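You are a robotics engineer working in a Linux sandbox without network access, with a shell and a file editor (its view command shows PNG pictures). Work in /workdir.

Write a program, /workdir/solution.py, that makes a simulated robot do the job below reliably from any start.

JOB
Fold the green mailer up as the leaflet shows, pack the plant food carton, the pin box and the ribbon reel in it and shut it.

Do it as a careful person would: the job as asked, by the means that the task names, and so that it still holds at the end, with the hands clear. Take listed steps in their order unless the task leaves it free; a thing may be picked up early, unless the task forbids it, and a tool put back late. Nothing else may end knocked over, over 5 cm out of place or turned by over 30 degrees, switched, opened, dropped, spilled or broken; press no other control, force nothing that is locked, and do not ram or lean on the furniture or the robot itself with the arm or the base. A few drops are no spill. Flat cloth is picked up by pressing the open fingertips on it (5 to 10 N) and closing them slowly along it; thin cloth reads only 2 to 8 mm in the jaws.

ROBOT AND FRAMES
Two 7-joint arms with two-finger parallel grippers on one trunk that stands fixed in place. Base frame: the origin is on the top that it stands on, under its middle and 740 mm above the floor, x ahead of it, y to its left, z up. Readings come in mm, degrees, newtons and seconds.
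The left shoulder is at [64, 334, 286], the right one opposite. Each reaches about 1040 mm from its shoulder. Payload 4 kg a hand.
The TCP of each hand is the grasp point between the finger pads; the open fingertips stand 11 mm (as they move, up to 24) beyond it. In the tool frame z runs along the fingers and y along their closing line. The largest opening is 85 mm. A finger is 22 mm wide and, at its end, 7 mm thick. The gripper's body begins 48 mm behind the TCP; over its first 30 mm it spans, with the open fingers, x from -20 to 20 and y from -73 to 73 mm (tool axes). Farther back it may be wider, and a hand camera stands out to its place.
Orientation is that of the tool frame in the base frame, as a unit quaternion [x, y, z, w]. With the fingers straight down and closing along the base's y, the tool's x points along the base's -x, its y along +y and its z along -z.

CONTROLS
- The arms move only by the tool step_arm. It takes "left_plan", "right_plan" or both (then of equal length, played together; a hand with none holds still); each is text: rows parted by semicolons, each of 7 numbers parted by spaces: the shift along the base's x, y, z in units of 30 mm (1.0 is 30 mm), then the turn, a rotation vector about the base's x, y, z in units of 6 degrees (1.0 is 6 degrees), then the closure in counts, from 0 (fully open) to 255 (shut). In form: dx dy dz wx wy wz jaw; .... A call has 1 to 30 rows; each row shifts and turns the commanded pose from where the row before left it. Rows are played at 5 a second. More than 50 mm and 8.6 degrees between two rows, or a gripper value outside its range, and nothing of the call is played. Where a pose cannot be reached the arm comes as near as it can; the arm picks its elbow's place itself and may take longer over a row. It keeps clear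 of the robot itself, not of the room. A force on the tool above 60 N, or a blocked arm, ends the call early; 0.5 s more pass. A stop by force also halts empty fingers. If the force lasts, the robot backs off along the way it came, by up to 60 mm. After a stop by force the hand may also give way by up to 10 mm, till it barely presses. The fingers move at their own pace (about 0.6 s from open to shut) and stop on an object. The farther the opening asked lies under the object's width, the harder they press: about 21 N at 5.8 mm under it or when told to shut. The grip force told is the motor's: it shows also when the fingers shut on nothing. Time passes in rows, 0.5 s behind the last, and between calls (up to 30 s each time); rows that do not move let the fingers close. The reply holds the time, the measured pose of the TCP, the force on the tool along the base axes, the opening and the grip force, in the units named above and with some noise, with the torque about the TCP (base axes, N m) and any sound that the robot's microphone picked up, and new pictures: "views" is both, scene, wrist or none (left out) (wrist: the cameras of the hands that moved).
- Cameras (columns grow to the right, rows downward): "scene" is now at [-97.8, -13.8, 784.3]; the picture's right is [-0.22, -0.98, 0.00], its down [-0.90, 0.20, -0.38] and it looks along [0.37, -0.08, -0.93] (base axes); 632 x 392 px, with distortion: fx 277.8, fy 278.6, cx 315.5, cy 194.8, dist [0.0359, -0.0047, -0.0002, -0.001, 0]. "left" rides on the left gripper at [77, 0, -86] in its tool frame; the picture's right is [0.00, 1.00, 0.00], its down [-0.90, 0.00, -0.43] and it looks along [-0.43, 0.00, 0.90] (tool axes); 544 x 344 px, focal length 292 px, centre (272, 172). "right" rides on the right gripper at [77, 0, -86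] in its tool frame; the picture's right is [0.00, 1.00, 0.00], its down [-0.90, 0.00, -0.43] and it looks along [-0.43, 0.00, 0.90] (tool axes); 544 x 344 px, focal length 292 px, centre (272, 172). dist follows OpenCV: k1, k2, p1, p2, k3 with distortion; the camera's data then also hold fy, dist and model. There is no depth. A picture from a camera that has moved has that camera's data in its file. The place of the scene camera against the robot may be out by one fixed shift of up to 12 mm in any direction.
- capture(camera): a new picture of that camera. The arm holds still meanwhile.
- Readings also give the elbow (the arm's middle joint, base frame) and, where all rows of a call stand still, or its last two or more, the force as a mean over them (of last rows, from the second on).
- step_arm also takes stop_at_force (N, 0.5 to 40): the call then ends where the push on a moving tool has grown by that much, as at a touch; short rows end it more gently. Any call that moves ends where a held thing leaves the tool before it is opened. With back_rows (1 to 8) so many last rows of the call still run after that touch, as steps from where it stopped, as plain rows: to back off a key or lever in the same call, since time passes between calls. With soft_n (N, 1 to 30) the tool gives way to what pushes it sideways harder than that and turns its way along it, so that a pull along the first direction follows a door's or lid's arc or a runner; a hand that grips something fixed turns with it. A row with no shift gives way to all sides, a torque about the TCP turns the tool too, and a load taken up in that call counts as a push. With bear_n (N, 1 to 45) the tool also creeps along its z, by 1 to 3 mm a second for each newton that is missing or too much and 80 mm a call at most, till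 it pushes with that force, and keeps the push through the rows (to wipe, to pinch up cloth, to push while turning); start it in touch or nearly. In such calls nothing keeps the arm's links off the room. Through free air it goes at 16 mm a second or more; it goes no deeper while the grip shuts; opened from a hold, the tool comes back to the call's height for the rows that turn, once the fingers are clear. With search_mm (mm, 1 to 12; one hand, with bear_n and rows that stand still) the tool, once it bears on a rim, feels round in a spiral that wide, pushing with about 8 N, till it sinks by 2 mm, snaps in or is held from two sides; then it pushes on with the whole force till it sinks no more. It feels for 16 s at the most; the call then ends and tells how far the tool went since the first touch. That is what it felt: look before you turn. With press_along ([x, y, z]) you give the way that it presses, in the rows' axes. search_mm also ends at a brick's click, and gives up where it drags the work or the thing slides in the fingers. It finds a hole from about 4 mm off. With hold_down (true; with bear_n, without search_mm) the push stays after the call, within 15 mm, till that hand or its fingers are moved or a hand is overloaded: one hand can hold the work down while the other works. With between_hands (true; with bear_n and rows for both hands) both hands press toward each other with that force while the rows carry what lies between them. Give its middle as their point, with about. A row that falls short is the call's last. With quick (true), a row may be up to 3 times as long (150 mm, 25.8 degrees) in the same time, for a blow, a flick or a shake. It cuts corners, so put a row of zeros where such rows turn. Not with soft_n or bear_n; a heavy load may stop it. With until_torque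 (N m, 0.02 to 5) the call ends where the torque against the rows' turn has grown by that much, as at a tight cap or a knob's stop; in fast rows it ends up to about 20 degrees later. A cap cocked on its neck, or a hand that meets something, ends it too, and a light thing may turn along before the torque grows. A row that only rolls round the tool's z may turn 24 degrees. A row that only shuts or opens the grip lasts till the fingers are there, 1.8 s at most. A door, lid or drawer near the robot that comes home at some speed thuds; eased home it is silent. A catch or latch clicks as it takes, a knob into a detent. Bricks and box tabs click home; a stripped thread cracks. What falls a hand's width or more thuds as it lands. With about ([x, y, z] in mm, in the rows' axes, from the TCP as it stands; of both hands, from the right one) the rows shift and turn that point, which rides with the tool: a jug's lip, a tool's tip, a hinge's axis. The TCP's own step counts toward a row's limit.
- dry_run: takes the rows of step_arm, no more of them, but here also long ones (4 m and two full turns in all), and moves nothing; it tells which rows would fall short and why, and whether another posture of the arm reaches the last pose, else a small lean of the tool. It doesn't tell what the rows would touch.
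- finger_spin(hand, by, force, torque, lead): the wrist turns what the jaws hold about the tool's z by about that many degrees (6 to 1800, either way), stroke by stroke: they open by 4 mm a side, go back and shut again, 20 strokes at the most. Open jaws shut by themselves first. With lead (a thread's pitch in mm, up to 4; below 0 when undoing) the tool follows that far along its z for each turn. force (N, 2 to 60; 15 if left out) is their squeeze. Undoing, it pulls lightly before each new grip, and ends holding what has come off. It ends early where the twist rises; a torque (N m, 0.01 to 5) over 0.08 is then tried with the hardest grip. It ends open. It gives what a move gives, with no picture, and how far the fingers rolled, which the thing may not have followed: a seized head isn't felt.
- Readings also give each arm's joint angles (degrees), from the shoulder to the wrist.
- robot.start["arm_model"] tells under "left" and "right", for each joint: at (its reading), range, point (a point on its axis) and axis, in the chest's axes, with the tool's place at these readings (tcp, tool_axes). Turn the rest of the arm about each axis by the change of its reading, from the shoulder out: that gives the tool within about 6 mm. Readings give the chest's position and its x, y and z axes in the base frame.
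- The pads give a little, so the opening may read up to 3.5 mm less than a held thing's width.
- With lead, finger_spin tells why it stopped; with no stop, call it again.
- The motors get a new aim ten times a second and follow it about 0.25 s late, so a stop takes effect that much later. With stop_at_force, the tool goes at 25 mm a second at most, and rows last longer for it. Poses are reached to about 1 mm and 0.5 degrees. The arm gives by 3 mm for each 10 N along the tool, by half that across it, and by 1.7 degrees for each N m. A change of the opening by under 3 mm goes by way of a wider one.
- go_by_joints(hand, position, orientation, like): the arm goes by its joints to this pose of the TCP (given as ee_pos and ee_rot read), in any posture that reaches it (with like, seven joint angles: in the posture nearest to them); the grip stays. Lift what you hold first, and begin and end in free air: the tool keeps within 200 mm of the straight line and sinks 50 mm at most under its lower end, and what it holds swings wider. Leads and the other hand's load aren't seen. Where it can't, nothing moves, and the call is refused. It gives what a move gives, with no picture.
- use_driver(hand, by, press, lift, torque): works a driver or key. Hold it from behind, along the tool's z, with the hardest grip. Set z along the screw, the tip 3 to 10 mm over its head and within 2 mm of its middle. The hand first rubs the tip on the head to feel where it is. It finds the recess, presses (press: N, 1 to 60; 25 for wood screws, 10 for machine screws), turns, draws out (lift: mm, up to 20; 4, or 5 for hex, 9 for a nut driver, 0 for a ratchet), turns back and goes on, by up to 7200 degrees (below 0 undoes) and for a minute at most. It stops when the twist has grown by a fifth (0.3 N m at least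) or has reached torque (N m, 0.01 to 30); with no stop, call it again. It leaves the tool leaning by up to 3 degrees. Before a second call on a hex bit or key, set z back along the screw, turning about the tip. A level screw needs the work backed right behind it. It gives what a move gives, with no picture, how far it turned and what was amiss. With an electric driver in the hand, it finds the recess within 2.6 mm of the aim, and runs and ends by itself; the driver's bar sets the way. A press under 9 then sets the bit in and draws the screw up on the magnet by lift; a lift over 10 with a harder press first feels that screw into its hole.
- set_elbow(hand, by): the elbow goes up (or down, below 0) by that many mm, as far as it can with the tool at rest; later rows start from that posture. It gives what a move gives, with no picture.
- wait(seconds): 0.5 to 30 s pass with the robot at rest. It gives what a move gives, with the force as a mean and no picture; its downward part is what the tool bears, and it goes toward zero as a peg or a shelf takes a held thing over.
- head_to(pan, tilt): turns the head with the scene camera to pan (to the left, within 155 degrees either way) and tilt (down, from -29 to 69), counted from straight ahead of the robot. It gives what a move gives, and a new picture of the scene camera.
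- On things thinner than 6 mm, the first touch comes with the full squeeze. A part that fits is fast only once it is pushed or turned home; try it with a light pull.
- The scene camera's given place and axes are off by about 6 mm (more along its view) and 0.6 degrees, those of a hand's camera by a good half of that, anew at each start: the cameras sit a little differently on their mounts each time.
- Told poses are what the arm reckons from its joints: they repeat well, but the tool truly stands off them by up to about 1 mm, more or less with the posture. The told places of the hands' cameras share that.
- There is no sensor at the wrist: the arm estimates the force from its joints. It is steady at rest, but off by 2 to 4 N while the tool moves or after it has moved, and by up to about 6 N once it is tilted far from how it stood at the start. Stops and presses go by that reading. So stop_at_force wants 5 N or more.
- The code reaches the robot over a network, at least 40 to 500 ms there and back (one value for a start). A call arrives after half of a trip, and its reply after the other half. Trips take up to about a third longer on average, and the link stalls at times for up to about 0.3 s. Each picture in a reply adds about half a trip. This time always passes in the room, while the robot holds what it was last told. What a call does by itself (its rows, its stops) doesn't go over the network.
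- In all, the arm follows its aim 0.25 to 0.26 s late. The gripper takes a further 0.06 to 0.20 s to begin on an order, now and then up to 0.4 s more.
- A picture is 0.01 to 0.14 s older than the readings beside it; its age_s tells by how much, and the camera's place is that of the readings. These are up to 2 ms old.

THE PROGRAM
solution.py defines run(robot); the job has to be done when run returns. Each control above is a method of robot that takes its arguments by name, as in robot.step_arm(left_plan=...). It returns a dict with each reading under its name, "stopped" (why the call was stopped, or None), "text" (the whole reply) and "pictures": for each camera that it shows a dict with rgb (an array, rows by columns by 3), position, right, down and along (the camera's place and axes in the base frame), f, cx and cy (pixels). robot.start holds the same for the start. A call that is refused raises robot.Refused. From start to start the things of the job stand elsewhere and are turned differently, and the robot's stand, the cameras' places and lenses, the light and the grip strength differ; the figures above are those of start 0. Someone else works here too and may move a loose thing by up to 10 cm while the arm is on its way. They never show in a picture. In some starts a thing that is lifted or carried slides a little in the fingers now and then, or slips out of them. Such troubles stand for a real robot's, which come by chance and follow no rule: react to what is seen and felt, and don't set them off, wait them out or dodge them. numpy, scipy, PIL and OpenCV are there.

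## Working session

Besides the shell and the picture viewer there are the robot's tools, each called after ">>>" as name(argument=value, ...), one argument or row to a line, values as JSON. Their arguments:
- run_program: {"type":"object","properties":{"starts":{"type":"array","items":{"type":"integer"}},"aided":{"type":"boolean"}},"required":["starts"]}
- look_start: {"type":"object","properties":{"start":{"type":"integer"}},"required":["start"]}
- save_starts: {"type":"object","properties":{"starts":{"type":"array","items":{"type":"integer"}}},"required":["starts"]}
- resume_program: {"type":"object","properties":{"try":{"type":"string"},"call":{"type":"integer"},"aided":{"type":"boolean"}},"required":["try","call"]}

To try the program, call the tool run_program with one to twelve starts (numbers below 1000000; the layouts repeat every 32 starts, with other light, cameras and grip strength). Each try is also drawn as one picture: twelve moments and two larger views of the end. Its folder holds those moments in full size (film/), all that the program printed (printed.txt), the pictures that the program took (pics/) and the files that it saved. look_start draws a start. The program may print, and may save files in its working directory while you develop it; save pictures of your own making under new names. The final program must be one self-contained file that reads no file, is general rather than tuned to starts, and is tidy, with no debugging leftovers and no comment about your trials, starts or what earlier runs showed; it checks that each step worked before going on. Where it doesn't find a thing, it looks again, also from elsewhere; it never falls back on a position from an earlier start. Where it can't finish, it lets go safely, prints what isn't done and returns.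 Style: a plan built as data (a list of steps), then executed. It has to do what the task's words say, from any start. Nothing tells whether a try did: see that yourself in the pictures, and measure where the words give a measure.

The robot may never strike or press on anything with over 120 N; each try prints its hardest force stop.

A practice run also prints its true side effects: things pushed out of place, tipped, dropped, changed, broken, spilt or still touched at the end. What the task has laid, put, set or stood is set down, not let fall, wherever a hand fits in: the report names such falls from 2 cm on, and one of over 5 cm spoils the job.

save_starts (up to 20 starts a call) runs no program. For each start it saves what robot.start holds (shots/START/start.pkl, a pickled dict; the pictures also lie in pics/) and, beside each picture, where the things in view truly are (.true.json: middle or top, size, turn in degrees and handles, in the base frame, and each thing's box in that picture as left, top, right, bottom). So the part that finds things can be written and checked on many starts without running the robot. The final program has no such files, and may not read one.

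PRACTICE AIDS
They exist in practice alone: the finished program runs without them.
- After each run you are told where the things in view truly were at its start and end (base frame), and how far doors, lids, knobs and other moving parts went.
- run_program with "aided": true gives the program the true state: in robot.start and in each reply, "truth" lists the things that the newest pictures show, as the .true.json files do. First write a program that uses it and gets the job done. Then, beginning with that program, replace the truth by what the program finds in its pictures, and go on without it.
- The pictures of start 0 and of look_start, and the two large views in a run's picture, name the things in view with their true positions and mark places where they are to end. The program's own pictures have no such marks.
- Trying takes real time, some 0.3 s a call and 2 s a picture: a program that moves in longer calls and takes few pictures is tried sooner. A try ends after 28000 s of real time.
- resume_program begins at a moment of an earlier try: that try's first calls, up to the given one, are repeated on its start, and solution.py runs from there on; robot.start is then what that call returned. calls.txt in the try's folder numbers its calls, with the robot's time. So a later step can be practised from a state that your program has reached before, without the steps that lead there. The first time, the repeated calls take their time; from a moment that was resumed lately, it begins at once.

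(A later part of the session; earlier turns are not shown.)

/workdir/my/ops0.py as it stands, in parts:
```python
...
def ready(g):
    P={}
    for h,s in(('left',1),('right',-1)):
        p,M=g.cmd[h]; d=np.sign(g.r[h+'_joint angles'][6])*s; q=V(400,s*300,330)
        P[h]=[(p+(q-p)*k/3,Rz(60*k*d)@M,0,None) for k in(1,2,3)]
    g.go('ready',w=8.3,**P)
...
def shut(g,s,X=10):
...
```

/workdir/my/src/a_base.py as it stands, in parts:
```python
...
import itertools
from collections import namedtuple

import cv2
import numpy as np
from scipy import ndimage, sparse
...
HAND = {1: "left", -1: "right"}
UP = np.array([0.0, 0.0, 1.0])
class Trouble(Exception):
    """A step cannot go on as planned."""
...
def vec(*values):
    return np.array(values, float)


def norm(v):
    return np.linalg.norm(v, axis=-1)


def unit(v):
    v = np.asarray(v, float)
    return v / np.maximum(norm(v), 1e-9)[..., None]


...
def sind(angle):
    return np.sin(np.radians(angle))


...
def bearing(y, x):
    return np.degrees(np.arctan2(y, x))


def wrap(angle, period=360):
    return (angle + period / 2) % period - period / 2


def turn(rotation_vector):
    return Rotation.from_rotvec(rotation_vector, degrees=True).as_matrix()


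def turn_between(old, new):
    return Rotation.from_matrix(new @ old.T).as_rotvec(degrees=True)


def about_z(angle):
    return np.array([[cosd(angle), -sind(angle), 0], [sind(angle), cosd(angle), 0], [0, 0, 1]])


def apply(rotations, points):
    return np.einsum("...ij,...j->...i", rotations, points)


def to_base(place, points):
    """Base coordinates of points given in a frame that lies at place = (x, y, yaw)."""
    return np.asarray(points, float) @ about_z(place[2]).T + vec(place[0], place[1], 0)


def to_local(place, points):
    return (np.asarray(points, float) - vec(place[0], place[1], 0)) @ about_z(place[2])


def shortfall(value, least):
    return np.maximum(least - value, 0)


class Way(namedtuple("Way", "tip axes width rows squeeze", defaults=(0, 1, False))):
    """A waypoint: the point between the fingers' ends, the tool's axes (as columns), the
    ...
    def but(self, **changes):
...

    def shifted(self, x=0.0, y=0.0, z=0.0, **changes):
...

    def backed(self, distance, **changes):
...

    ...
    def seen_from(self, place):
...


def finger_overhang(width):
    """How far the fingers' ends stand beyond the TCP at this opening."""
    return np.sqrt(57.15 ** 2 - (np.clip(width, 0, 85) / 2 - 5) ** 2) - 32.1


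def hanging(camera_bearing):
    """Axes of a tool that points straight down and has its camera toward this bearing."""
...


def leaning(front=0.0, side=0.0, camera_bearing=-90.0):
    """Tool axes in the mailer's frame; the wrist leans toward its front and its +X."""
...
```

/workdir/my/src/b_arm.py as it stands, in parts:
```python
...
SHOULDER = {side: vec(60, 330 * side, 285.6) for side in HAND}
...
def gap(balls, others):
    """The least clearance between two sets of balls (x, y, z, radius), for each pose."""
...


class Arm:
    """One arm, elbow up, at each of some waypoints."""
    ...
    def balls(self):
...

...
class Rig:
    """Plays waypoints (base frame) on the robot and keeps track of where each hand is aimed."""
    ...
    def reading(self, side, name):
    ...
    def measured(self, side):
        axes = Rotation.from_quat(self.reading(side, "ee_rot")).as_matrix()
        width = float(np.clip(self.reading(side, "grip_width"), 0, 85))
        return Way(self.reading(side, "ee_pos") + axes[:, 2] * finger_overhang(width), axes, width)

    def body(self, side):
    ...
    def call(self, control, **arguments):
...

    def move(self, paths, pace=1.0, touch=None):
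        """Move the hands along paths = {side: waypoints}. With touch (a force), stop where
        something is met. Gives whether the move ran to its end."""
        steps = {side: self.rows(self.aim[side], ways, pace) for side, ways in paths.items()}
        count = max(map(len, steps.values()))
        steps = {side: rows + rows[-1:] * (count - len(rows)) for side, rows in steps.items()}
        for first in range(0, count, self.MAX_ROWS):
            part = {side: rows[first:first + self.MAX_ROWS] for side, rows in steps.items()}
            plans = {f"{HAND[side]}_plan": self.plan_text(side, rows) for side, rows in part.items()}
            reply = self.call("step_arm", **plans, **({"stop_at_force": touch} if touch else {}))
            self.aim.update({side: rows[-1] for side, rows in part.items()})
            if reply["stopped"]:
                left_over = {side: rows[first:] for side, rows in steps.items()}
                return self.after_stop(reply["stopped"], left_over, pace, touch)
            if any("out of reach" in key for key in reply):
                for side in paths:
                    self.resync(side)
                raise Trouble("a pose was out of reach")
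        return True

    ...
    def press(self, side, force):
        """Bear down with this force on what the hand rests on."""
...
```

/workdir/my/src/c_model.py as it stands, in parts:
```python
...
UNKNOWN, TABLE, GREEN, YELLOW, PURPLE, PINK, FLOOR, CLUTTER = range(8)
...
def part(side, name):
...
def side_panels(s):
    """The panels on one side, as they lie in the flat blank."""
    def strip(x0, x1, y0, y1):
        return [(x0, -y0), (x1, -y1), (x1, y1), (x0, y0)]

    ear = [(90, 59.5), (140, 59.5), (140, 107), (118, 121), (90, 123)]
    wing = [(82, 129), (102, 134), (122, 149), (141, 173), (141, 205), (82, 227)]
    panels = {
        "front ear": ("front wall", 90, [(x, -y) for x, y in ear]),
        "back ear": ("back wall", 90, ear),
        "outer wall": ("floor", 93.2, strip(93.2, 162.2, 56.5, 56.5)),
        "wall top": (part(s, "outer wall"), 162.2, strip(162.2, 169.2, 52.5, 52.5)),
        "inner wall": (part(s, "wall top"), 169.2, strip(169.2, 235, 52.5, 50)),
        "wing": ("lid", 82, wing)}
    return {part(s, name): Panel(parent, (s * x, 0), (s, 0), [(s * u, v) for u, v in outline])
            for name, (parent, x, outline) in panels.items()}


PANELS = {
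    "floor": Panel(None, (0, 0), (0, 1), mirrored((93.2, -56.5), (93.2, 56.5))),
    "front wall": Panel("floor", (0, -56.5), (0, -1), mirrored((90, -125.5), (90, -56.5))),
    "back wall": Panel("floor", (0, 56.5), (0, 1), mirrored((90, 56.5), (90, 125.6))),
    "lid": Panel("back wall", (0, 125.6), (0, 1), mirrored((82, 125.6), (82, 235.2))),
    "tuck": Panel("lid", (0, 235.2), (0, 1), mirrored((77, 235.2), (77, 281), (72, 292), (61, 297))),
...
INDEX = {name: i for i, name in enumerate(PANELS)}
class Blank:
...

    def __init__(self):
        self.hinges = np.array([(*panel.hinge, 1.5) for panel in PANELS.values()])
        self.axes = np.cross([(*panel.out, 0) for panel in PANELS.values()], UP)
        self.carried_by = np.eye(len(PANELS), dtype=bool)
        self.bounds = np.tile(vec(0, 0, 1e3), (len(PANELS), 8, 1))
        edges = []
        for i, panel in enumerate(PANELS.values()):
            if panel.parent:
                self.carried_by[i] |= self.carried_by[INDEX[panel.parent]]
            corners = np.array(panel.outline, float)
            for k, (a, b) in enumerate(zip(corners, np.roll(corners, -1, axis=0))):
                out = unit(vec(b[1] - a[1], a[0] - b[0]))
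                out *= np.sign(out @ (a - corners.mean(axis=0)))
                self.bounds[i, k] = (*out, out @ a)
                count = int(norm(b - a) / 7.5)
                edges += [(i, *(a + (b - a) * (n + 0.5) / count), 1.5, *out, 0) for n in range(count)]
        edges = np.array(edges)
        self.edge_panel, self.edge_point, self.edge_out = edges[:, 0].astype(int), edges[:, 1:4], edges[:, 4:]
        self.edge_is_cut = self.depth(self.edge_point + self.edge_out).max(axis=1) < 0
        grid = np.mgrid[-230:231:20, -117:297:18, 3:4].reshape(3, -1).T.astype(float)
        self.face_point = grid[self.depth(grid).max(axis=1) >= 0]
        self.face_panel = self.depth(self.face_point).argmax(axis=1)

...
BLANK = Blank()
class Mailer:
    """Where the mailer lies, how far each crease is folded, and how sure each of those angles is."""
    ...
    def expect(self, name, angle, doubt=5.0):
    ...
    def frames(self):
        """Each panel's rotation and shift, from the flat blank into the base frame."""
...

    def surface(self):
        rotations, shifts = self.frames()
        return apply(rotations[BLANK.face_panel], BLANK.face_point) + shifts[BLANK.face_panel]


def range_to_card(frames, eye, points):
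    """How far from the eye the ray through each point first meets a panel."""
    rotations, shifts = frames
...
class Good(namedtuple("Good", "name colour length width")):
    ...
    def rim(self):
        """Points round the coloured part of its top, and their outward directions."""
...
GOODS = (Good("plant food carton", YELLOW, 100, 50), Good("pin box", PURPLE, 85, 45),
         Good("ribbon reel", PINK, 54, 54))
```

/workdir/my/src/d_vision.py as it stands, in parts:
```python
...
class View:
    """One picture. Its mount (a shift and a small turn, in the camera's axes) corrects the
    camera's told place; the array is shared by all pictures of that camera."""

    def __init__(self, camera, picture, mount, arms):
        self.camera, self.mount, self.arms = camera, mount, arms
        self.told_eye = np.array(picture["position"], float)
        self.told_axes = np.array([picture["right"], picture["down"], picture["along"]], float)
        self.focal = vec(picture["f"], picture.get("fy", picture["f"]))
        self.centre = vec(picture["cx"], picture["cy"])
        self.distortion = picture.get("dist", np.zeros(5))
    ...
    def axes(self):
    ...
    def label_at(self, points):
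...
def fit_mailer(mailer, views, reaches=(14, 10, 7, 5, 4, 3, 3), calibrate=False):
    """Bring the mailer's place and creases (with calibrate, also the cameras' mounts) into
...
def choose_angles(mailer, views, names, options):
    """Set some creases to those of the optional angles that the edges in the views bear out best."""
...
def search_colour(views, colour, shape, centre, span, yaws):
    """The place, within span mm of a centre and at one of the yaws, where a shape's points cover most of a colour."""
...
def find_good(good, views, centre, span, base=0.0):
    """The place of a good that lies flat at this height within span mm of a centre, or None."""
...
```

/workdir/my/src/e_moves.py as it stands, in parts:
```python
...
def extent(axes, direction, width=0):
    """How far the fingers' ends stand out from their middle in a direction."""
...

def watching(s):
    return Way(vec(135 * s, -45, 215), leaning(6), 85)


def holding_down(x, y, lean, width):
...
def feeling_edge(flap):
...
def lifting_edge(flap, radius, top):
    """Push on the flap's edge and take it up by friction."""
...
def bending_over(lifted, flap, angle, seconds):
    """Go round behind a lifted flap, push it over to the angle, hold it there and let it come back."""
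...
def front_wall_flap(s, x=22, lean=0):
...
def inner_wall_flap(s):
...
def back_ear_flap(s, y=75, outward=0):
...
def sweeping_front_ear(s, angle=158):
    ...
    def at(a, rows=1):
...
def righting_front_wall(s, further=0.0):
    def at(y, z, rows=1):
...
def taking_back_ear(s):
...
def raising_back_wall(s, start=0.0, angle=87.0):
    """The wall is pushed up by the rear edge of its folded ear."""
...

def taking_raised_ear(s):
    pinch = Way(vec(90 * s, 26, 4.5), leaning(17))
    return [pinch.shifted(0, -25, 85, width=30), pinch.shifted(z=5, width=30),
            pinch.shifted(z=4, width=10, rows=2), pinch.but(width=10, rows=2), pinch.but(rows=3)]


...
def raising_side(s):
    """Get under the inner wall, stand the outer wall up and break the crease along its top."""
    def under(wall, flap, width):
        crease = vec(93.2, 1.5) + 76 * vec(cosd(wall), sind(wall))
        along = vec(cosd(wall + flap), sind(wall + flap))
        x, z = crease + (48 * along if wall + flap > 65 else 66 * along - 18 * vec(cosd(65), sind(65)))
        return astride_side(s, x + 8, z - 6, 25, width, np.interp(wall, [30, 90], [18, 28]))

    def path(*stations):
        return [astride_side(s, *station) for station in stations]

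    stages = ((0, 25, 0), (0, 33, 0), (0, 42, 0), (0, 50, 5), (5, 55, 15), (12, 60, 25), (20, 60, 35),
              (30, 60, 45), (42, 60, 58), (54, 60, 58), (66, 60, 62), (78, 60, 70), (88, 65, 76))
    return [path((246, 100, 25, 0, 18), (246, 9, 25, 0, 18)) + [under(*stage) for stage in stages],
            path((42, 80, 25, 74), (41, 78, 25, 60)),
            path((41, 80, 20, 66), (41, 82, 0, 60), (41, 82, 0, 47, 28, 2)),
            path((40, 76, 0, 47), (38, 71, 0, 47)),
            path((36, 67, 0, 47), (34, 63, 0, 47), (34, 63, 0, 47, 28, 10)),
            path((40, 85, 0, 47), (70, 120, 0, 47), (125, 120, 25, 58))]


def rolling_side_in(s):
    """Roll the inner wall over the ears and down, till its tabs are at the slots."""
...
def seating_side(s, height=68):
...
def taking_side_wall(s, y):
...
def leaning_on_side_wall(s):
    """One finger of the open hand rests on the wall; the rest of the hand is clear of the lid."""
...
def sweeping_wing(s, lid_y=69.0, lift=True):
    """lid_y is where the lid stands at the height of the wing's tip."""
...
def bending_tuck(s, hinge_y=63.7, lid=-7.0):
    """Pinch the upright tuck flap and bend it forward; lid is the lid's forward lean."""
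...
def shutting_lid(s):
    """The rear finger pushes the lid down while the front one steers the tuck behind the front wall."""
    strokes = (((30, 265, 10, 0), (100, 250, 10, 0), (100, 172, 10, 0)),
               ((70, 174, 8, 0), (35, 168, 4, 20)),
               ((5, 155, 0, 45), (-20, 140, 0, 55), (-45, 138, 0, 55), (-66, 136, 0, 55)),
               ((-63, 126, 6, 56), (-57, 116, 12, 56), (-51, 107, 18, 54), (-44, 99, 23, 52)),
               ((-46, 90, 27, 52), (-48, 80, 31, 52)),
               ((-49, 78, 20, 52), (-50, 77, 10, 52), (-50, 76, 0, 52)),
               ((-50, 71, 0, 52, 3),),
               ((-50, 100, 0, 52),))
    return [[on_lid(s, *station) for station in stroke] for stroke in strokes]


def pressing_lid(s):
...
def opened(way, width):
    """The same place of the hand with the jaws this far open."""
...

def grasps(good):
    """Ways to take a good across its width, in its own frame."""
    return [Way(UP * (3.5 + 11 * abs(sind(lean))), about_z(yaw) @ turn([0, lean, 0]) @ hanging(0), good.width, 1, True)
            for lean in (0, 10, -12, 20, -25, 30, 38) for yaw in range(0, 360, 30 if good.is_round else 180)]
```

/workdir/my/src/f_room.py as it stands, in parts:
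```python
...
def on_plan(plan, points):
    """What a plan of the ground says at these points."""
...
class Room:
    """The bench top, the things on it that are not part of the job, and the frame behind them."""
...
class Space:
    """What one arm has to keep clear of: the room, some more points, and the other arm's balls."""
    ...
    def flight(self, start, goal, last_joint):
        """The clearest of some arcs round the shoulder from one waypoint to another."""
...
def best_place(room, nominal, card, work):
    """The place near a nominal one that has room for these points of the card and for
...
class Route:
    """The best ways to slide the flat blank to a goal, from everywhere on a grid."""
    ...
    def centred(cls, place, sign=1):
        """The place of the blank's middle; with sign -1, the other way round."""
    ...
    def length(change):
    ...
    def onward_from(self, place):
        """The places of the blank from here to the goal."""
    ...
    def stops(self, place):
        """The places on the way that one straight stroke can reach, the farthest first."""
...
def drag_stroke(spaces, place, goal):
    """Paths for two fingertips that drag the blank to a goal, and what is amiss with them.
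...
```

```bash
cd /workdir; python3 - <<'EOF'
s=open('my/src/c_model.py').read()
s=s.replace('''    def __init__(self):
        self.place = np.zeros(3)
        self.angles = np.zeros(len(PANELS))
''','''    def __init__(self, place=(0, 0, 0), folds=()):
        self.place = vec(*place)
        self.angles = vec(*(dict(folds).get(name, 0) for name in PANELS))
''')
s=s.replace('''    def surface(self):
        rotations, shifts = self.frames()
        return apply(rotations[BLANK.face_panel], BLANK.face_point) + shifts[BLANK.face_panel]
''','''    def surface(self):
        """Points on its faces and along its cut edges."""
        rotations, shifts = self.frames()
        panel = np.concatenate([BLANK.face_panel, BLANK.edge_panel[BLANK.edge_is_cut]])
        points = np.vstack([BLANK.face_point, BLANK.edge_point[BLANK.edge_is_cut]])
        return apply(rotations[panel], points) + shifts[panel]
''')
open('my/src/c_model.py','w').write(s)
s=open('my/src/e_moves.py').read()
s=s[:s.index("def grasps(good):")]
s+='''def gripping(good, lean):
    """The hold on a good, in a frame under its middle that has X toward the hand's camera."""
    return Way(UP * (3.5 + 11 * abs(sind(lean))), turn([0, lean, 0]) @ hanging(0), good.width, 1, True)


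def reaching_for(grip):
    open_hand = grip.but(width=min(grip.width + 28, 85), squeeze=False)
    return [open_hand.backed(distance) for distance in (110, 65, 24, 0)]


def lowering_in(good, lean, camera_bearing, height):
    grip = gripping(good, lean).at(vec(0, 1, camera_bearing))
    return [grip.shifted(y=-26, z=105), grip.shifted(y=-3, z=80), grip.shifted(z=height + 14), grip.shifted(z=height - 1)]


def stations_aside(s):
    """Places (base frame) at which a hand is out of the way and sees its side of the bench."""
    return [Way(vec(x, y * s, 370), turn([0, 18, 0]) @ hanging(0), 85) for x, y in ((410, 450), (350, 330), (290, 240))]


def joined(*stroke_lists):
    return [way for strokes in stroke_lists for stroke in strokes for way in stroke]


'''
s=s.replace("def stations_aside","def standing_aside")
open('my/src/e_moves.py','w').write(s)
EOF
cat > my/src/g_job.py <<'EOF'
# ---------------------------------------------------------------- holds and work places

Hold = namedtuple("Hold", "ways force least_grip")

HOLDS = {(name, s): hold for s in HAND for name, hold in {
    "floor corner": Hold(holding_down(66 * s, 32, 3, 60), 36, 0),
    "floor": Hold(holding_down(23 * s, 0, 12, 50), 36, 0),
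    "back ear": Hold(taking_back_ear(s), 0, 1),
    "raised ear": Hold(taking_raised_ear(s), 30, 1),
    "wall": Hold(taking_side_wall(s, -5), 0, 5),
    "wall's end": Hold(taking_side_wall(s, -25), 0, 5),
    "wall's top": Hold(leaning_on_side_wall(s), 22, 0)}.items()}

SIDE_WALL = {s: [part(s, name) for name in ("outer wall", "wall top", "inner wall")] for s in HAND}
EARS_IN = {"front wall": 86, **{name: 90 for name in PANELS if "ear" in name}}
ONE_SIDE_IN = {**EARS_IN, "back wall": 84, **dict.fromkeys(SIDE_WALL[1], 90)}
OPEN_BOX = {**ONE_SIDE_IN, **dict.fromkeys(SIDE_WALL[-1], 90)}


def creasing(s):
    wall, ear, front = inner_wall_flap(s), back_ear_flap(s), front_wall_flap(s)
    strokes = [feeling_edge(wall), feeling_edge(ear), HOLDS["floor corner", s].ways]
    if s < 0:
        strokes += [feeling_edge(front), *bending_over(front, front_wall_flap(s, 72, 15), 153, 1)]
    return joined(strokes, sweeping_front_ear(s), bending_over(ear, back_ear_flap(s, 68, 8), 162, 1))


# A work place: where it is best, the shapes that the mailer takes there, and what the hands
# do there. The lid can only rise in the gap between the mast and an arm's pedestal.
Station = namedtuple("Station", "nominal shapes work")

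STATIONS = {
    "middle": Station(vec(210, 0, 90), [{}], {s: creasing(s) for s in HAND}),
    "gap": Station(vec(308, -139, 90), [{**EARS_IN, "back wall": angle} for angle in (0, 8, 25, 45)],
                   {1: joined(raising_back_wall(1), raising_side(1), rolling_side_in(1)),
                    -1: HOLDS["floor", -1].ways + HOLDS["raised ear", -1].ways}),
    "packing": Station(vec(240, 32, 90), [ONE_SIDE_IN],
                       {1: joined(sweeping_wing(1), bending_tuck(1), shutting_lid(1)),
                        -1: joined(raising_side(-1), rolling_side_in(-1), sweeping_wing(-1))})}

LEANS = (0, 10, -12, 20, -25, 30, 38)
Grasp = namedtuple("Grasp", "cost side lean bearing put")


# ---------------------------------------------------------------- basic skills

class Worker:
    """Knows where things are, and can look, travel, hold, pick and put."""

    def __init__(self, robot):
        self.rig = Rig(robot)
        self.mounts = {camera: np.zeros(6) for camera in ("scene", *HAND.values())}
        self.room = None
        self.mailer = Mailer()
        self.lying = {}     # good: its place on the bench
        self.holds = {}     # side: the name of its hold and the mailer's place as it took it
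        self.loads = {}     # side: waypoints that put the good in that hand back

    # ---- looking

    def as_views(self, pictures):
        arms = np.vstack([self.rig.body(side) for side in HAND])
        return [View(camera, pictures[camera], mount, arms) for camera, mount in self.mounts.items() if camera in pictures]

    def views(self, *cameras):
        return self.as_views({camera: self.rig.call("capture", camera=camera)["pictures"][camera]
                              for camera in cameras or self.mounts})

    def outlooks(self):
        """Views of the whole bench, from one place of the head and the hands after another."""
        for n, pan in enumerate((0, 35, -35)):
            self.go_aside(*HAND, skip=n)
            scene = self.as_views(self.rig.call("head_to", pan=pan, tilt=69)["pictures"])
            if pan:
                self.rig.call("head_to", pan=0, tilt=69)
            yield scene + self.views(*HAND.values())

    def locate_mailer(self, views, calibrate=False):
        """Fit the mailer to the views; if it is not where it was, search for it round about."""
        place, angles = self.mailer.place, self.mailer.angles.copy()
        if fit_mailer(self.mailer, views, calibrate=calibrate) > 0.7:
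            return
        self.mailer.place, self.mailer.angles = np.zeros(3), angles
        self.mailer.place = search_colour(views, GREEN, self.mailer.surface(), place, 150, place[2] + np.arange(-40, 41, 4))
        if fit_mailer(self.mailer, views, (22, 14, 10, 7, 5, 4, 3, 3)) < 0.5:
            self.mailer.place, self.mailer.angles = place, angles
            raise Trouble("the mailer does not look as it should")

    def look(self, creases=(), options=()):
        """Look at the mailer from close by; the named creases may stand at any of the optional angles."""
        self.travel({side: watching(side).at(self.mailer.place) for side in HAND if side not in self.holds})
        views = self.views()
        if creases:
            choose_angles(self.mailer, views, creases, options)
        self.locate_mailer(views)
        return views

    def measure(self, crease, least=-16):
        self.look([crease], range(least, 125, 7))
        return self.mailer[crease]

    def find(self, goods):
        """Find where these goods lie on the bench."""
        missing = list(goods)
        for views in self.outlooks():
            places = {good: find_good(good, views, vec(200, 0), 800) for good in missing}
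            self.lying.update({good: place for good, place in places.items() if place is not None})
            missing = [good for good in missing if places[good] is None]
            if not missing:
                return
        raise Trouble(f"the {missing[0].name} is nowhere to be seen")

    # ---- moving

    def space(self, side, box=None, but=None, mind_other_arm=False):
        things = [to_base(place, good.top()) for good, place in self.lying.items() if good != but]
        card = (box or self.mailer).surface()
        return Space(self.room, side, things + [card[card[:, 2] > 8]], self.rig.body(-side) if mind_other_arm else None)

    def travel(self, goals, pace=1.4):
        """Take the hands through free air to goals = {side: waypoint}."""
        paths = {}
        for side, goal in goals.items():
            aim = self.rig.aim[side]
            if norm(goal.tip - aim.tip) + norm(turn_between(aim.axes, goal.axes)) + abs(goal.width - aim.width) > 6:
                space = self.space(side, mind_other_arm=True)
                paths[side] = space.flight(aim, goal, self.rig.reading(side, "joint angles")[6])
        if len(paths) == 2 and self.rig.crowding(paths, pace) > 0:
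            first = max(paths, key=lambda side: gap(Arm(side, paths[side]).balls(), self.rig.body(-side)).min())
            self.rig.move({first: paths.pop(first)}, pace)
        if paths:
            self.rig.move(paths, pace)

    def go_aside(self, *sides, skip=0):
        options = {side: standing_aside(side)[skip:] for side in sides}
        self.travel({side: ways[self.space(side).cost(ways).argmin()] for side, ways in options.items()})

    def follow(self, side, strokes):
        for stroke in strokes:
            self.rig.move({side: [way.at(self.mailer.place) for way in stroke]})

    def play(self, side, strokes):
        self.travel({side: strokes[0][0].at(self.mailer.place)})
        self.follow(side, strokes)

    # ---- holding the mailer

    def take_hold(self, name, side):
        hold = HOLDS[name, side]
        above, near, *rest = (way.at(self.mailer.place) for way in hold.ways)
        self.travel({side: above})
        if not self.rig.move({side: [near]}, touch=20 if hold.least_grip else None):
            raise Trouble(f"the fingers landed on the card above the {name}")
        self.rig.move({side: rest})
        self.holds[side] = name, self.mailer.place
        if self.rig.reading(side, "grip_width") < hold.least_grip:
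            self.let_go(side)
            raise Trouble(f"the fingers missed the {name}")

    def let_go(self, side):
        name, place = self.holds.pop(side)
        self.rig.move({side: [way.but(rows=2).at(place) for way in HOLDS[name, side].ways[-2::-1]]})

    def keep_hold(self, wanted):
        """Hold the mailer as wanted = (name, side) says, or not at all."""
        for side, (name, _) in list(self.holds.items()):
            if (name, side) != wanted:
                self.let_go(side)
                self.look()
        if wanted:
            if not self.holds:
                self.take_hold(*wanted)
            if HOLDS[wanted].force:
                self.rig.press(wanted[1], HOLDS[wanted].force)

    # ---- picking and putting

    def best_grasp(self, good, place, put, box=None):
        """The easiest way to take a good; put(side, lean) gives the cost and the waypoints of putting it down."""
        options = []
        for side in HAND:
            space = self.space(side, box, but=good)
            for lean in LEANS:
                cost, ways = put(side, lean)
                for heading in place[2] + np.arange(0, 360, 30 if good.is_round else 180):
                    reach = reaching_for(gripping(good, lean).at(vec(*place[:2], heading)))
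                    effort = abs(lean) / 50 + norm(reach[-1].tip - SHOULDER[side]) / 500
                    options.append(Grasp(cost + space.cost(reach).max() + effort, side, lean, heading, ways))
        return min(options, key=lambda grasp: grasp.cost)

    def pick(self, good, choose):
        """Take a good from the bench; choose(good) gives the grasp for where it lies. Gives that grasp."""
        for _ in range(4):
            place, grasp = self.lying[good], choose(good)
            side, grip = grasp.side, gripping(good, grasp.lean)
            self.go_aside(-side)
            self.travel({side: reaching_for(grip.at(vec(*place[:2], grasp.bearing)))[0]})
            seen = find_good(good, self.views(HAND[side]), place, 140)
            if seen is None:
                self.find([good])
                continue
            self.lying[good] = seen
            turned = 0 if good.is_round else wrap(seen[2] - place[2], 180)
            if norm(seen[:2] - place[:2]) < 20 and abs(turned) < 12:
                self.close_on(good, side, grip.at(vec(*seen[:2], grasp.bearing + turned)))
                return grasp
        raise Trouble(f"the {good.name} does not stay put")

    def close_on(self, good, side, grip):
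        *approach, down = reaching_for(grip)
        self.rig.move({side: approach[1:]})
        if not self.rig.move({side: [down]}, touch=9) and self.rig.aim[side].tip[2] > down.tip[2] + 4:
            raise Trouble(f"a finger landed on the {good.name}")
        self.rig.move({side: [grip.but(width=good.width + 3, squeeze=False, rows=2), grip.but(rows=2), grip.shifted(z=25, rows=2)]})
        self.loads[side] = [grip.shifted(z=z) for z in (60, 25, 12, -1)]
        del self.lying[good]
        self.check_load(good, side)

    def check_load(self, good, side):
        if abs(self.rig.reading(side, "grip_width") - good.width) > 8:
            raise Trouble(f"the {good.name} is not in the fingers")

    def put(self, side, ways):
        """Set the load down along these waypoints, and go back along them."""
        if not self.rig.move({side: ways[2:]}, touch=22) and self.rig.aim[side].tip[2] > ways[-1].tip[2] + 12:
            raise Trouble("something is in the way of setting down")
        self.release(side, ways)

    def release(self, side, ways):
        width = min(float(self.rig.reading(side, "grip_width")) + 8, 85)
        self.rig.aim[side] = opened(self.rig.aim[side], width)
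        del self.loads[side]
        self.rig.move({side: [self.rig.aim[side].but(rows=4)] + [opened(way, width) for way in ways[-2::-1]]}, 0.7)

    def transfer(self, good, choose):
        grasp = self.pick(good, choose)
        self.travel({grasp.side: grasp.put[0]}, 0.9)
        self.rig.move({grasp.side: grasp.put[1:2]}, 0.7)
        self.check_load(good, grasp.side)
        self.put(grasp.side, grasp.put)
        return grasp

    def recover(self):
        """After a mishap: put back what is carried, and draw back the hands that hold nothing."""
        for side in HAND:
            aim, width = self.rig.aim[side], float(self.rig.reading(side, "grip_width"))
            if side in self.loads and width > 10:
                ways = self.loads[side]
                self.rig.move({side: [aim.shifted(z=shortfall(aim.tip[2], 110))]}, 0.7)
                self.travel({side: ways[0]}, 0.9)
                self.rig.move({side: ways[1:]}, touch=12)
                self.release(side, ways)
            elif side not in self.holds:
                self.loads.pop(side, None)
                self.rig.aim[side] = aim = opened(aim, min(width + 10, 85))
                self.rig.move({side: [aim.backed(3, rows=3), aim.backed(3 + shortfall(aim.tip[2], 140))]}, 0.5)


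# ---------------------------------------------------------------- the steps

class Job(Worker):
    """Each step does its work, looks at the outcome and gives whether it is good."""

    TRIES = 4

    def __init__(self, robot):
        super().__init__(robot)
        self.stations = {}      # name: place
        self.route = None
        self.busy = None        # a plan of how far each spot lies from where the work is done
        self.stack = 3.0        # the height of what is packed
        self.attempt = 0

    def accomplish(self, step):
        self.rig.clicks, troubled = 0, False
        for self.attempt in range(self.TRIES):
            try:
                if troubled:
                    self.recover()
                    if self.stations:
                        self.look()
                    troubled = False
                self.keep_hold(step.hold)
                if step.action(self, *step.arguments):
                    return True
            except Trouble as trouble:
                print(f"{step.title}: {trouble}")
                troubled = True
        return False

    def give_up(self):
        for action in (self.recover, *(partial(self.let_go, side) for side in self.holds), self.stand_clear):
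            with suppress(Trouble):
                action()

    # ---- getting ready

    def survey(self):
        first = self.as_views(self.rig.call("head_to", pan=0, tilt=69)["pictures"])
        self.room = Room(first, self.sight_blank(first))
        for views in self.outlooks():
            self.mailer = Mailer(self.sight_blank(views))
            if fit_mailer(self.mailer, views, (30, 22, 14, 10, 7, 5, 4, 3, 3), calibrate=True) > 0.7:
                self.room = Room(views + first, self.mailer.place)
                self.lay_out_work()
                return True
        return False

    @staticmethod
    def sight_blank(views):
        return search_colour(views, GREEN, BLANK.face_point, vec(200, 0), 600, range(0, 360, 5))

    def lay_out_work(self):
        for name, station in STATIONS.items():
            card = np.vstack([Mailer(folds=folds).surface() for folds in station.shapes])
            self.stations[name] = best_place(self.room, station.nominal, card, station.work)
        self.route = Route(self.room, self.stations["middle"])
        spots = [Mailer(place).surface() for place in self.route.onward_from(self.mailer.place)]
        last = self.stations["middle"]
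        for station, place in zip(STATIONS.values(), self.stations.values()):
            spots += [Mailer(between, station.shapes[0]).surface() for between in np.linspace(last, place, 8)]
            spots += [way.at(place).tip for ways in station.work.values() for way in ways if way.tip[2] < 40]
            last = place
        self.busy = cKDTree(np.vstack(spots)[:, :2]).query(GROUND[..., :2], distance_upper_bound=200)[0]

    def clear_bench(self):
        """Put aside the goods that lie in the way, or that could not be reached once the box stands."""
        self.find(GOODS)
        box = Mailer(self.stations["packing"], OPEN_BOX)
        for good in sorted(GOODS, key=lambda good: -on_plan(self.busy, self.lying[good])):
            if (on_plan(self.busy, to_base(self.lying[good], good.rim()[0])).min() < 30
                    or self.packing_grasp(good, self.lying[good], box).cost > 4):
                self.park(good)
        return True

    def park(self, good):
        grasp = self.transfer(good, self.parking_grasp)
        self.rig.move({grasp.side: reaching_for(grasp.put[-1])[:1]})
        place = find_good(good, self.views(HAND[grasp.side]), grasp.put[-1].tip, 60)
        if place is None:
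            raise Trouble(f"the {good.name} is not where it was put")
        self.lying[good] = place

    def parking_grasp(self, good):
        """A grasp that takes a good to the nearest free spot from which it is easy to pack."""
        place, radius = self.lying[good], good.length / 2 + 6
        box = Mailer(self.stations["packing"], OPEN_BOX)
        crowded = (shortfall(self.busy, radius + 35) + shortfall(self.room.clear, radius + 50)
                   + 3 * shortfall(self.room.within, radius + 12)
                   + sum(shortfall(norm(GROUND[..., :2] - other_place[:2]), radius + other.length / 2 + 40)
                         for other, other_place in self.lying.items() if other != good))
        reach = np.min([norm((GROUND - shoulder)[..., :2]) for shoulder in SHOULDER.values()], axis=0)
        trouble = (crowded + 0.1 * (shortfall(reach, 275) + shortfall(520, reach)) + shortfall(GROUND[..., 0], 60)
                   + norm(GROUND[..., :2] - place[:2]) / 60)[::3, ::3]
        options = []
        for cell in np.argsort(trouble, axis=None)[:12]:
            spot = GROUND[::3, ::3].reshape(-1, 3)[cell]
            grasp = self.best_grasp(good, place, partial(self.way_to_park, good, spot))
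            down = grasp.put[-1]
            later = self.packing_grasp(good, vec(*spot[:2], bearing(down.axes[1, 0], down.axes[0, 0])), box)
            options.append(grasp._replace(cost=grasp.cost + later.cost + trouble.flat[cell]))
            if max(grasp.cost, later.cost) < 4:
                break
        return min(options, key=lambda grasp: grasp.cost)

    def way_to_park(self, good, spot, side, lean):
        grips = [gripping(good, lean).at(vec(*spot[:2], heading)) for heading in range(0, 360, 20)]
        costs = self.space(side, but=good).cost(joined(map(reaching_for, grips))).reshape(len(grips), -1).max(axis=1)
        costs -= [0.2 * grip.axes[:, 0] @ unit(spot - SHOULDER[side]) for grip in grips]
        return costs.min(), [grips[costs.argmin()].shifted(z=z) for z in (32, 16, 12, -1)]

    def slide_blank(self):
        """Drag the flat blank with two fingertips till it lies before the robot, lid toward it."""
        goal = self.stations["middle"]
        self.locate_mailer(self.views("scene"))
        for strokes in range(14):
            if Route.length(Route.centred(self.mailer.place) - Route.centred(goal)) < 10 + strokes / 2:
                return self.study_blank()
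            spaces = {side: self.space(side) for side in HAND}
            options = []
            for stop in self.route.stops(self.mailer.place)[::2]:
                amiss, paths = drag_stroke(spaces, self.mailer.place, stop)
                options.append((amiss + 3 * len(options), paths))
                if amiss < 4:
                    break
            self.drag(min(options, key=lambda option: option[0])[1])
            views = self.views("scene")
            self.mailer.place = search_colour(views, GREEN, BLANK.face_point, self.mailer.place, 260,
                                              self.mailer.place[2] + np.arange(-72, 73, 4))
            self.locate_mailer(views)
        return False

    def drag(self, paths):
        rows = 1 + int(max(norm(ways[1].tip - ways[0].tip) for ways in paths.values()) / 4.5)
        self.travel({side: ways[0].shifted(z=45) for side, ways in paths.items()})
        self.rig.move({side: [ways[0].shifted(z=12), ways[0].shifted(z=-4, rows=3)]
                       + [way.shifted(z=-4, rows=rows) for way in ways[1:]]
                       + [ways[-1].shifted(z=-4), ways[-1].shifted(z=60)] for side, ways in paths.items()})

    def study_blank(self):
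        """See the blank with the hands turned two ways, which tells how the cameras sit on them."""
        self.mailer.place[2] %= 360
        views = []
        for roll in (70, 0):
            self.travel({side: watching(side, roll).at(self.mailer.place) for side in HAND})
            views += self.views()
        return fit_mailer(self.mailer, views, calibrate=True) > 0.7

    # ---- folding

    def lift(self, side, flap, push, top=62):
        self.play(side, [feeling_edge(flap)])
        tip = self.rig.measured(side).seen_from(self.mailer.place).tip
        felt = (tip - flap.hinge) @ flap.out - extent(flap.axes, flap.out)
        radius = np.clip(felt, flap.length - 3, flap.length + 3) - push - self.attempt
        self.follow(side, [lifting_edge(flap, radius, top)])

    def bend(self, side, crease, flap, push, strokes):
        if self.mailer[crease] < 20:
            self.lift(side, flap, push)
            self.follow(side, strokes)
        else:
            self.play(side, [[strokes[0][0].shifted(z=40)]] + strokes)
        return self.measure(crease)

    def fold_front_wall(self, side):
        for s in HAND:
            self.mailer.expect(part(s, "front ear"), -6, 10)
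        flap = front_wall_flap(side)
        return self.bend(side, "front wall", flap, 8, bending_over(flap, front_wall_flap(side, 72, 15), 153, 7)) > 76

    def fold_front_ear(self, side):
        self.play(side, sweeping_front_ear(side))
        self.look(["front wall", part(side, "front ear")], itertools.product(range(58, 95, 9), range(-10, 115, 12)))
        return self.mailer[part(side, "front ear")] > 72

    def right_front_wall(self, side):
        self.play(side, righting_front_wall(side, 2.5 * self.attempt))
        return self.measure("front wall", 55) > 84 - self.attempt

    def crease_inner_wall(self, side):
        flap = inner_wall_flap(side)
        self.lift(side, flap, 4, 70)
        top = self.rig.aim[side].seen_from(self.mailer.place)
        self.follow(side, [[top.shifted(6 * side, 0, 10), top.shifted(10 * side, 0, 40)]])
        return self.measure(part(side, "inner wall")) > 19

    def fold_back_ear(self, side):
        flap = back_ear_flap(side)
        return self.bend(side, part(side, "back ear"), flap, 4, bending_over(flap, back_ear_flap(side, 68, 8), 162, 3)) > 78

    def carry(self, name, side, station):
        """Take the mailer by an ear or a wall and slide it to a work place."""
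        goal = self.stations[station]
        self.go_aside(-side)
        self.take_hold(name, side)
        grip = self.rig.aim[side].seen_from(self.mailer.place)
        self.holds[side] = name, goal
        try:
            self.rig.move({side: [grip.at(place) for place in np.linspace(self.mailer.place, goal, 5)[1:]]}, 0.6)
        finally:
            self.mailer.place = place_under(self.rig.aim[side], grip)
            self.holds[side] = name, self.mailer.place
            self.let_go(side)
        self.look()
        return Route.length(self.mailer.place - goal) < 9 + 2 * self.attempt

    def raise_back_wall(self, side):
        """One hand pushes the wall up and keeps it there till the other has taken its far ear."""
        self.play(side, raising_back_wall(side, max(self.mailer["back wall"], 0)))
        self.rig.press(side, 18)
        self.mailer.expect("lid", 0, 4)
        views = self.views()
        choose_angles(self.mailer, views, ["back wall"], range(3, 100, 7))
        self.locate_mailer(views)
        if self.mailer["back wall"] < 78:
            raise Trouble("the back wall did not come up")
        del self.holds[-side]
        self.follow(-side, leaving_floor(-side))
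        self.take_hold("raised ear", -side)
        pusher = self.rig.aim[side].seen_from(self.mailer.place)
        self.follow(side, [[pusher.shifted(0, -8, 30), pusher.shifted(100 * side, -30, 70)]])
        self.rig.press(-side, HOLDS["raised ear", -side].force)
        return self.measure("back wall", 40) > 80

    def fold_side(self, side):
        """Roll the side wall in over the ears; its two tabs click into the floor."""
        outer, top, inner = (self.mailer[name] for name in SIDE_WALL[side])
        if outer < 12 and inner < 19 and not self.crease_inner_wall(side):
            return False
        if outer < 40:
            self.play(side, raising_side(side) + rolling_side_in(side))
        elif outer < 80:
            self.play(side, rolling_side_in(side))
        else:
            self.play(side, seating_side(side, 69 - self.attempt))
        self.look(SIDE_WALL[side], [(0, 0, 10), (0, 0, 30), (25, 0, 40), (50, 0, 40), (50, 42, 41), (55, 50, 60), (90, 88, 92)])
        return self.mailer[SIDE_WALL[side][0]] > 80 and self.rig.clicks >= 2

    # ---- packing

    def packing_grasp(self, good, place=None, box=None):
        def way_in(side, lean):
            headings = [heading for heading, fits in ((-90, good.is_round and lean >= 0), (0, lean <= 20), (180, lean <= 20)) if fits]
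            paths = [[way.at(box.place) for way in lowering_in(good, lean, heading, self.stack)] for heading in headings]
            costs = [spaces[side].cost(path).max() + 0.3 * (heading >= 0) for heading, path in zip(headings, paths)]
            return (min(costs), paths[np.argmin(costs)]) if paths else (np.inf, None)

        box = box or self.mailer
        spaces = {side: Space(self.room, side) for side in HAND}
        return self.best_grasp(good, self.lying[good] if place is None else place, way_in, box)

    def pack(self, good):
        """Lay a good on the stack in the middle of the box."""
        if good not in self.lying:
            if self.is_packed(good):
                return True
            self.find([good])
        if self.packing_grasp(good).cost > 10:
            self.park(good)
        self.transfer(good, self.packing_grasp)
        return self.is_packed(good)

    def is_packed(self, good):
        views = self.look()
        inside = np.mgrid[-70:71:5, -42:43:4, 0:1].reshape(3, -1).T + UP * (self.stack + good.HEIGHT)
        share = np.any([view.label_at(to_base(self.mailer.place, inside)) == good.colour for view in views[1:]], axis=0).mean()
        if share * 140 * 84 < 0.3 * good.length * good.width:
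            return False
        self.stack += good.HEIGHT
        return True

    # ---- shutting

    def lid_point(self, distance):
        """Where the lid stands (mailer's frame) at this distance from its hinge."""
        rotations, shifts = self.mailer.frames()
        lid = INDEX["lid"]
        return to_local(self.mailer.place, rotations[lid] @ (BLANK.hinges[lid] + vec(0, distance, 0)) + shifts[lid])

    def fold_wing(self, side):
        wing = part(side, "wing")
        self.play(side, sweeping_wing(side, self.lid_point(52)[1], self.mailer[wing] < 30))
        return self.measure(wing) > 88 - 2 * self.attempt

    def fold_tuck(self, side):
        lean = self.mailer["back wall"] + self.mailer["lid"] - 90
        self.play(side, bending_tuck(side, self.lid_point(0)[1], lean))
        self.look(["lid", "tuck"], itertools.product(range(-12, 13, 6), range(0, 80, 10)))
        return self.mailer["tuck"] > 28

    def shut_lid(self, side):
        if self.mailer["lid"] < 70:
            self.play(side, shutting_lid(side))
        self.play(side, pressing_lid(side))
        self.mailer.expect("tuck", 90)
        return self.measure("lid") + self.mailer["back wall"] > 173

    def stand_clear(self):
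        if self.room:
            self.go_aside(*HAND)
        return True


Step = namedtuple("Step", "title hold action arguments", defaults=((),))

PLAN = [
    Step("look the bench over", None, Job.survey),
    Step("make room on the bench", None, Job.clear_bench),
    Step("slide the blank to the middle", None, Job.slide_blank),
    Step("fold the front wall up", ("floor corner", 1), Job.fold_front_wall, [-1]),
    Step("fold the first front ear in", ("floor corner", 1), Job.fold_front_ear, [-1]),
    Step("crease the first inner wall", ("floor corner", 1), Job.crease_inner_wall, [-1]),
    Step("fold the first back ear in", ("floor corner", 1), Job.fold_back_ear, [-1]),
    Step("fold the second front ear in", ("floor corner", -1), Job.fold_front_ear, [1]),
    Step("set the front wall upright", ("floor corner", -1), Job.right_front_wall, [1]),
    Step("crease the second inner wall", ("floor corner", -1), Job.crease_inner_wall, [1]),
    Step("fold the second back ear in", ("floor corner", -1), Job.fold_back_ear, [1]),
    Step("slide the lid out from under the mast", None, Job.carry, ["back ear", 1, "gap"]),
    Step("fold the back wall up", ("floor", -1), Job.raise_back_wall, [1]),
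    Step("roll the first side wall in", ("raised ear", -1), Job.fold_side, [1]),
    Step("slide the box to the middle", None, Job.carry, ["wall", 1, "packing"]),
    Step("roll the second side wall in", ("wall", 1), Job.fold_side, [-1]),
    *(Step(f"pack the {good.name}", None, Job.pack, [good]) for good in GOODS),
    Step("fold the first wing in", ("wall's end", 1), Job.fold_wing, [-1]),
    Step("fold the second wing in", ("wall's end", -1), Job.fold_wing, [1]),
    Step("fold the tuck flap", ("wall's top", -1), Job.fold_tuck, [1]),
    Step("shut the lid", ("wall's top", -1), Job.shut_lid, [1]),
    Step("take the hands away", None, Job.stand_clear),
]


def run(robot):
    job = Job(robot)
    for n, step in enumerate(PLAN):
        if not job.accomplish(step):
            job.give_up()
            print("Not done:", "; ".join(step.title for step in PLAN[n:]))
            return
    print("The mailer is folded, packed and shut.")
EOF
python3 - <<'EOF'
s=open('my/src/a_base.py').read()
s=s.replace("from collections import namedtuple\n","from collections import namedtuple\nfrom contextlib import suppress\nfrom functools import partial\n")
s=s.replace('''def finger_overhang(width):''','''def place_under(way, local):
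    """The place of the frame in which a waypoint is the local one."""
    yaw = bearing(*(way.axes @ local.axes.T)[1::-1, 0])
    return vec(*(way.tip - about_z(yaw) @ local.tip)[:2], yaw)


def finger_overhang(width):''')
open('my/src/a_base.py','w').write(s)
s=open('my/src/g_job.py').read()
s=s.replace("        self.holds[side] = name, goal\n        try:","        try:")
open('my/src/g_job.py','w').write(s)
s=open('my/src/e_moves.py').read()
s=s.replace('''def watching(s):
    return Way(vec(135 * s, -45, 215), leaning(6), 85)''','''def watching(s, roll=0):
    return Way(vec(135 * s, -45, 215), leaning(6, 0, roll * s - 90), 85)''')
s=s.replace('''def taking_raised_ear(s):''','''def leaving_floor(s):
    return [[Way(vec(23 * s, 0, 20), leaning(12), 50), Way(vec(30 * s, 0, 50), leaning(15), 40),
             Way(vec(50 * s, 0, 90), leaning(15), 30), taking_raised_ear(s)[0]]]


def taking_raised_ear(s):''')
open('my/src/e_moves.py','w').write(s)
s=open('my/src/b_arm.py').read()
s=s.replace('''    def move(self, paths, pace=1.0, touch=None):
        """Move the hands along paths = {side: waypoints}. With touch (a force), stop where
        something is met. Gives whether the move ran to its end."""
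        steps = {side: self.rows(self.aim[side], ways, pace) for side, ways in paths.items()}
        count = max(map(len, steps.values()))
        steps = {side: rows + rows[-1:] * (count - len(rows)) for side, rows in steps.items()}
        for first in range(0, count, self.MAX_ROWS):
''','''    def in_step(self, paths, pace):
        """The rows of paths = {side: waypoints}; the hand that is done first waits."""
        steps = {side: self.rows(self.aim[side], ways, pace) for side, ways in paths.items()}
        count = max(map(len, steps.values()))
        return {side: rows + rows[-1:] * (count - len(rows)) for side, rows in steps.items()}

    def crowding(self, paths, pace):
        """By how much the arms would come too near each other on these paths."""
        return shortfall(gap(*(Arm(side, rows).balls() for side, rows in self.in_step(paths, pace).items())), 5).max()

    def move(self, paths, pace=1.0, touch=None):
        """Move the hands along paths = {side: waypoints}. With touch (a force), stop where
        something is met. Gives whether the move ran to its end."""
        steps = self.in_step(paths, pace)
        for first in range(0, max(map(len, steps.values())), self.MAX_ROWS):
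''')
open('my/src/b_arm.py','w').write(s)
EOF
grep -h "press\|seat" runs/039*/log.txt | cut -c1-260 | head -20; sed -n '/^def run/,$p' runs/039_start27/solution.py; sed -n '/^def run/,$p' runs/038_start27/solution.py
```

```text
124 seat t=273 | (l F(-1,2,8)) | r (-87,-24,75) e(0,1,7) F(-2,0,23) w0 q(-8,106,-13,58,-30) >  LWT=85 LIW=95  {'heard': 'click, click'}
136 press t=298 | r (-127,0,52) e(-1,0,6) F(-4,0,20) w83 q(-44,143,-49,5,32) >  LFE=91  
150 press t=330 | l (11,-41,67) e(1,-1,1) F(-1,1,0) w0 q(-23,119,19,36,18) | (r F(-1,0,20)) >  L=95 TF=84  
def run(robot):
    d=-1; A=HAND[d]; B=HAND[-d]
    g=Rig(robot); g.see(B); g.see('scene'); g.frame((240,30,90)); M=ori(0,25)
    g.go('seat',**{A:[T(g,(d*130,-30,125),M),T(g,(d*88,-25,95),M),T(g,(d*88,-25,78),M),T(g,(d*87,-25,68),M,0,4)]})
    g.go('off',**{A:[T(g,(d*88,-25,90),M)]})
    take_wall(g,d,-25); let_wall(g,-d); wing(g,-d); g.see('scene')
    let_wall(g,d); lean_on(g,d); tuck(g,-d); g.see('scene'); shut(g,-d); g.see('scene'); dwell(g,10); g.see('scene')
def run(robot):
    d=-1; A=HAND[d]; B=HAND[-d]
    g=Rig(robot); g.see(A); g.see('scene'); g.frame((305,-141,90))
    t,M,w=cur(g,B)
    g.go('off',**{B:[T(g,t+Z*13,M,0,2),T(g,t+Z*17,M,30,3),T(g,t+Z*45,M,30)]}); take_wall(g,-d,down=False)
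    t,M,w=cur(g,A); g.go('let ear',**{A:[T(g,t+Z*10,M,0,2),T(g,t+Z*12,M,24,3),T(g,t+V(0,-30,110),M,24),T(g,t+V(d*120,-30,110),M,0)]})
    carry(g,B,(240,30,90)); g.see(A); g.see('scene'); g.frame()
    side(g,d); take_wall(g,d,down=False); g.see(A); g.frame()
    let_wall(g,-d); g.see('scene'); wing(g,-d); g.see('scene')
    take_wall(g,-d,-25); let_wall(g,d); wing(g,d); g.see('scene')
```

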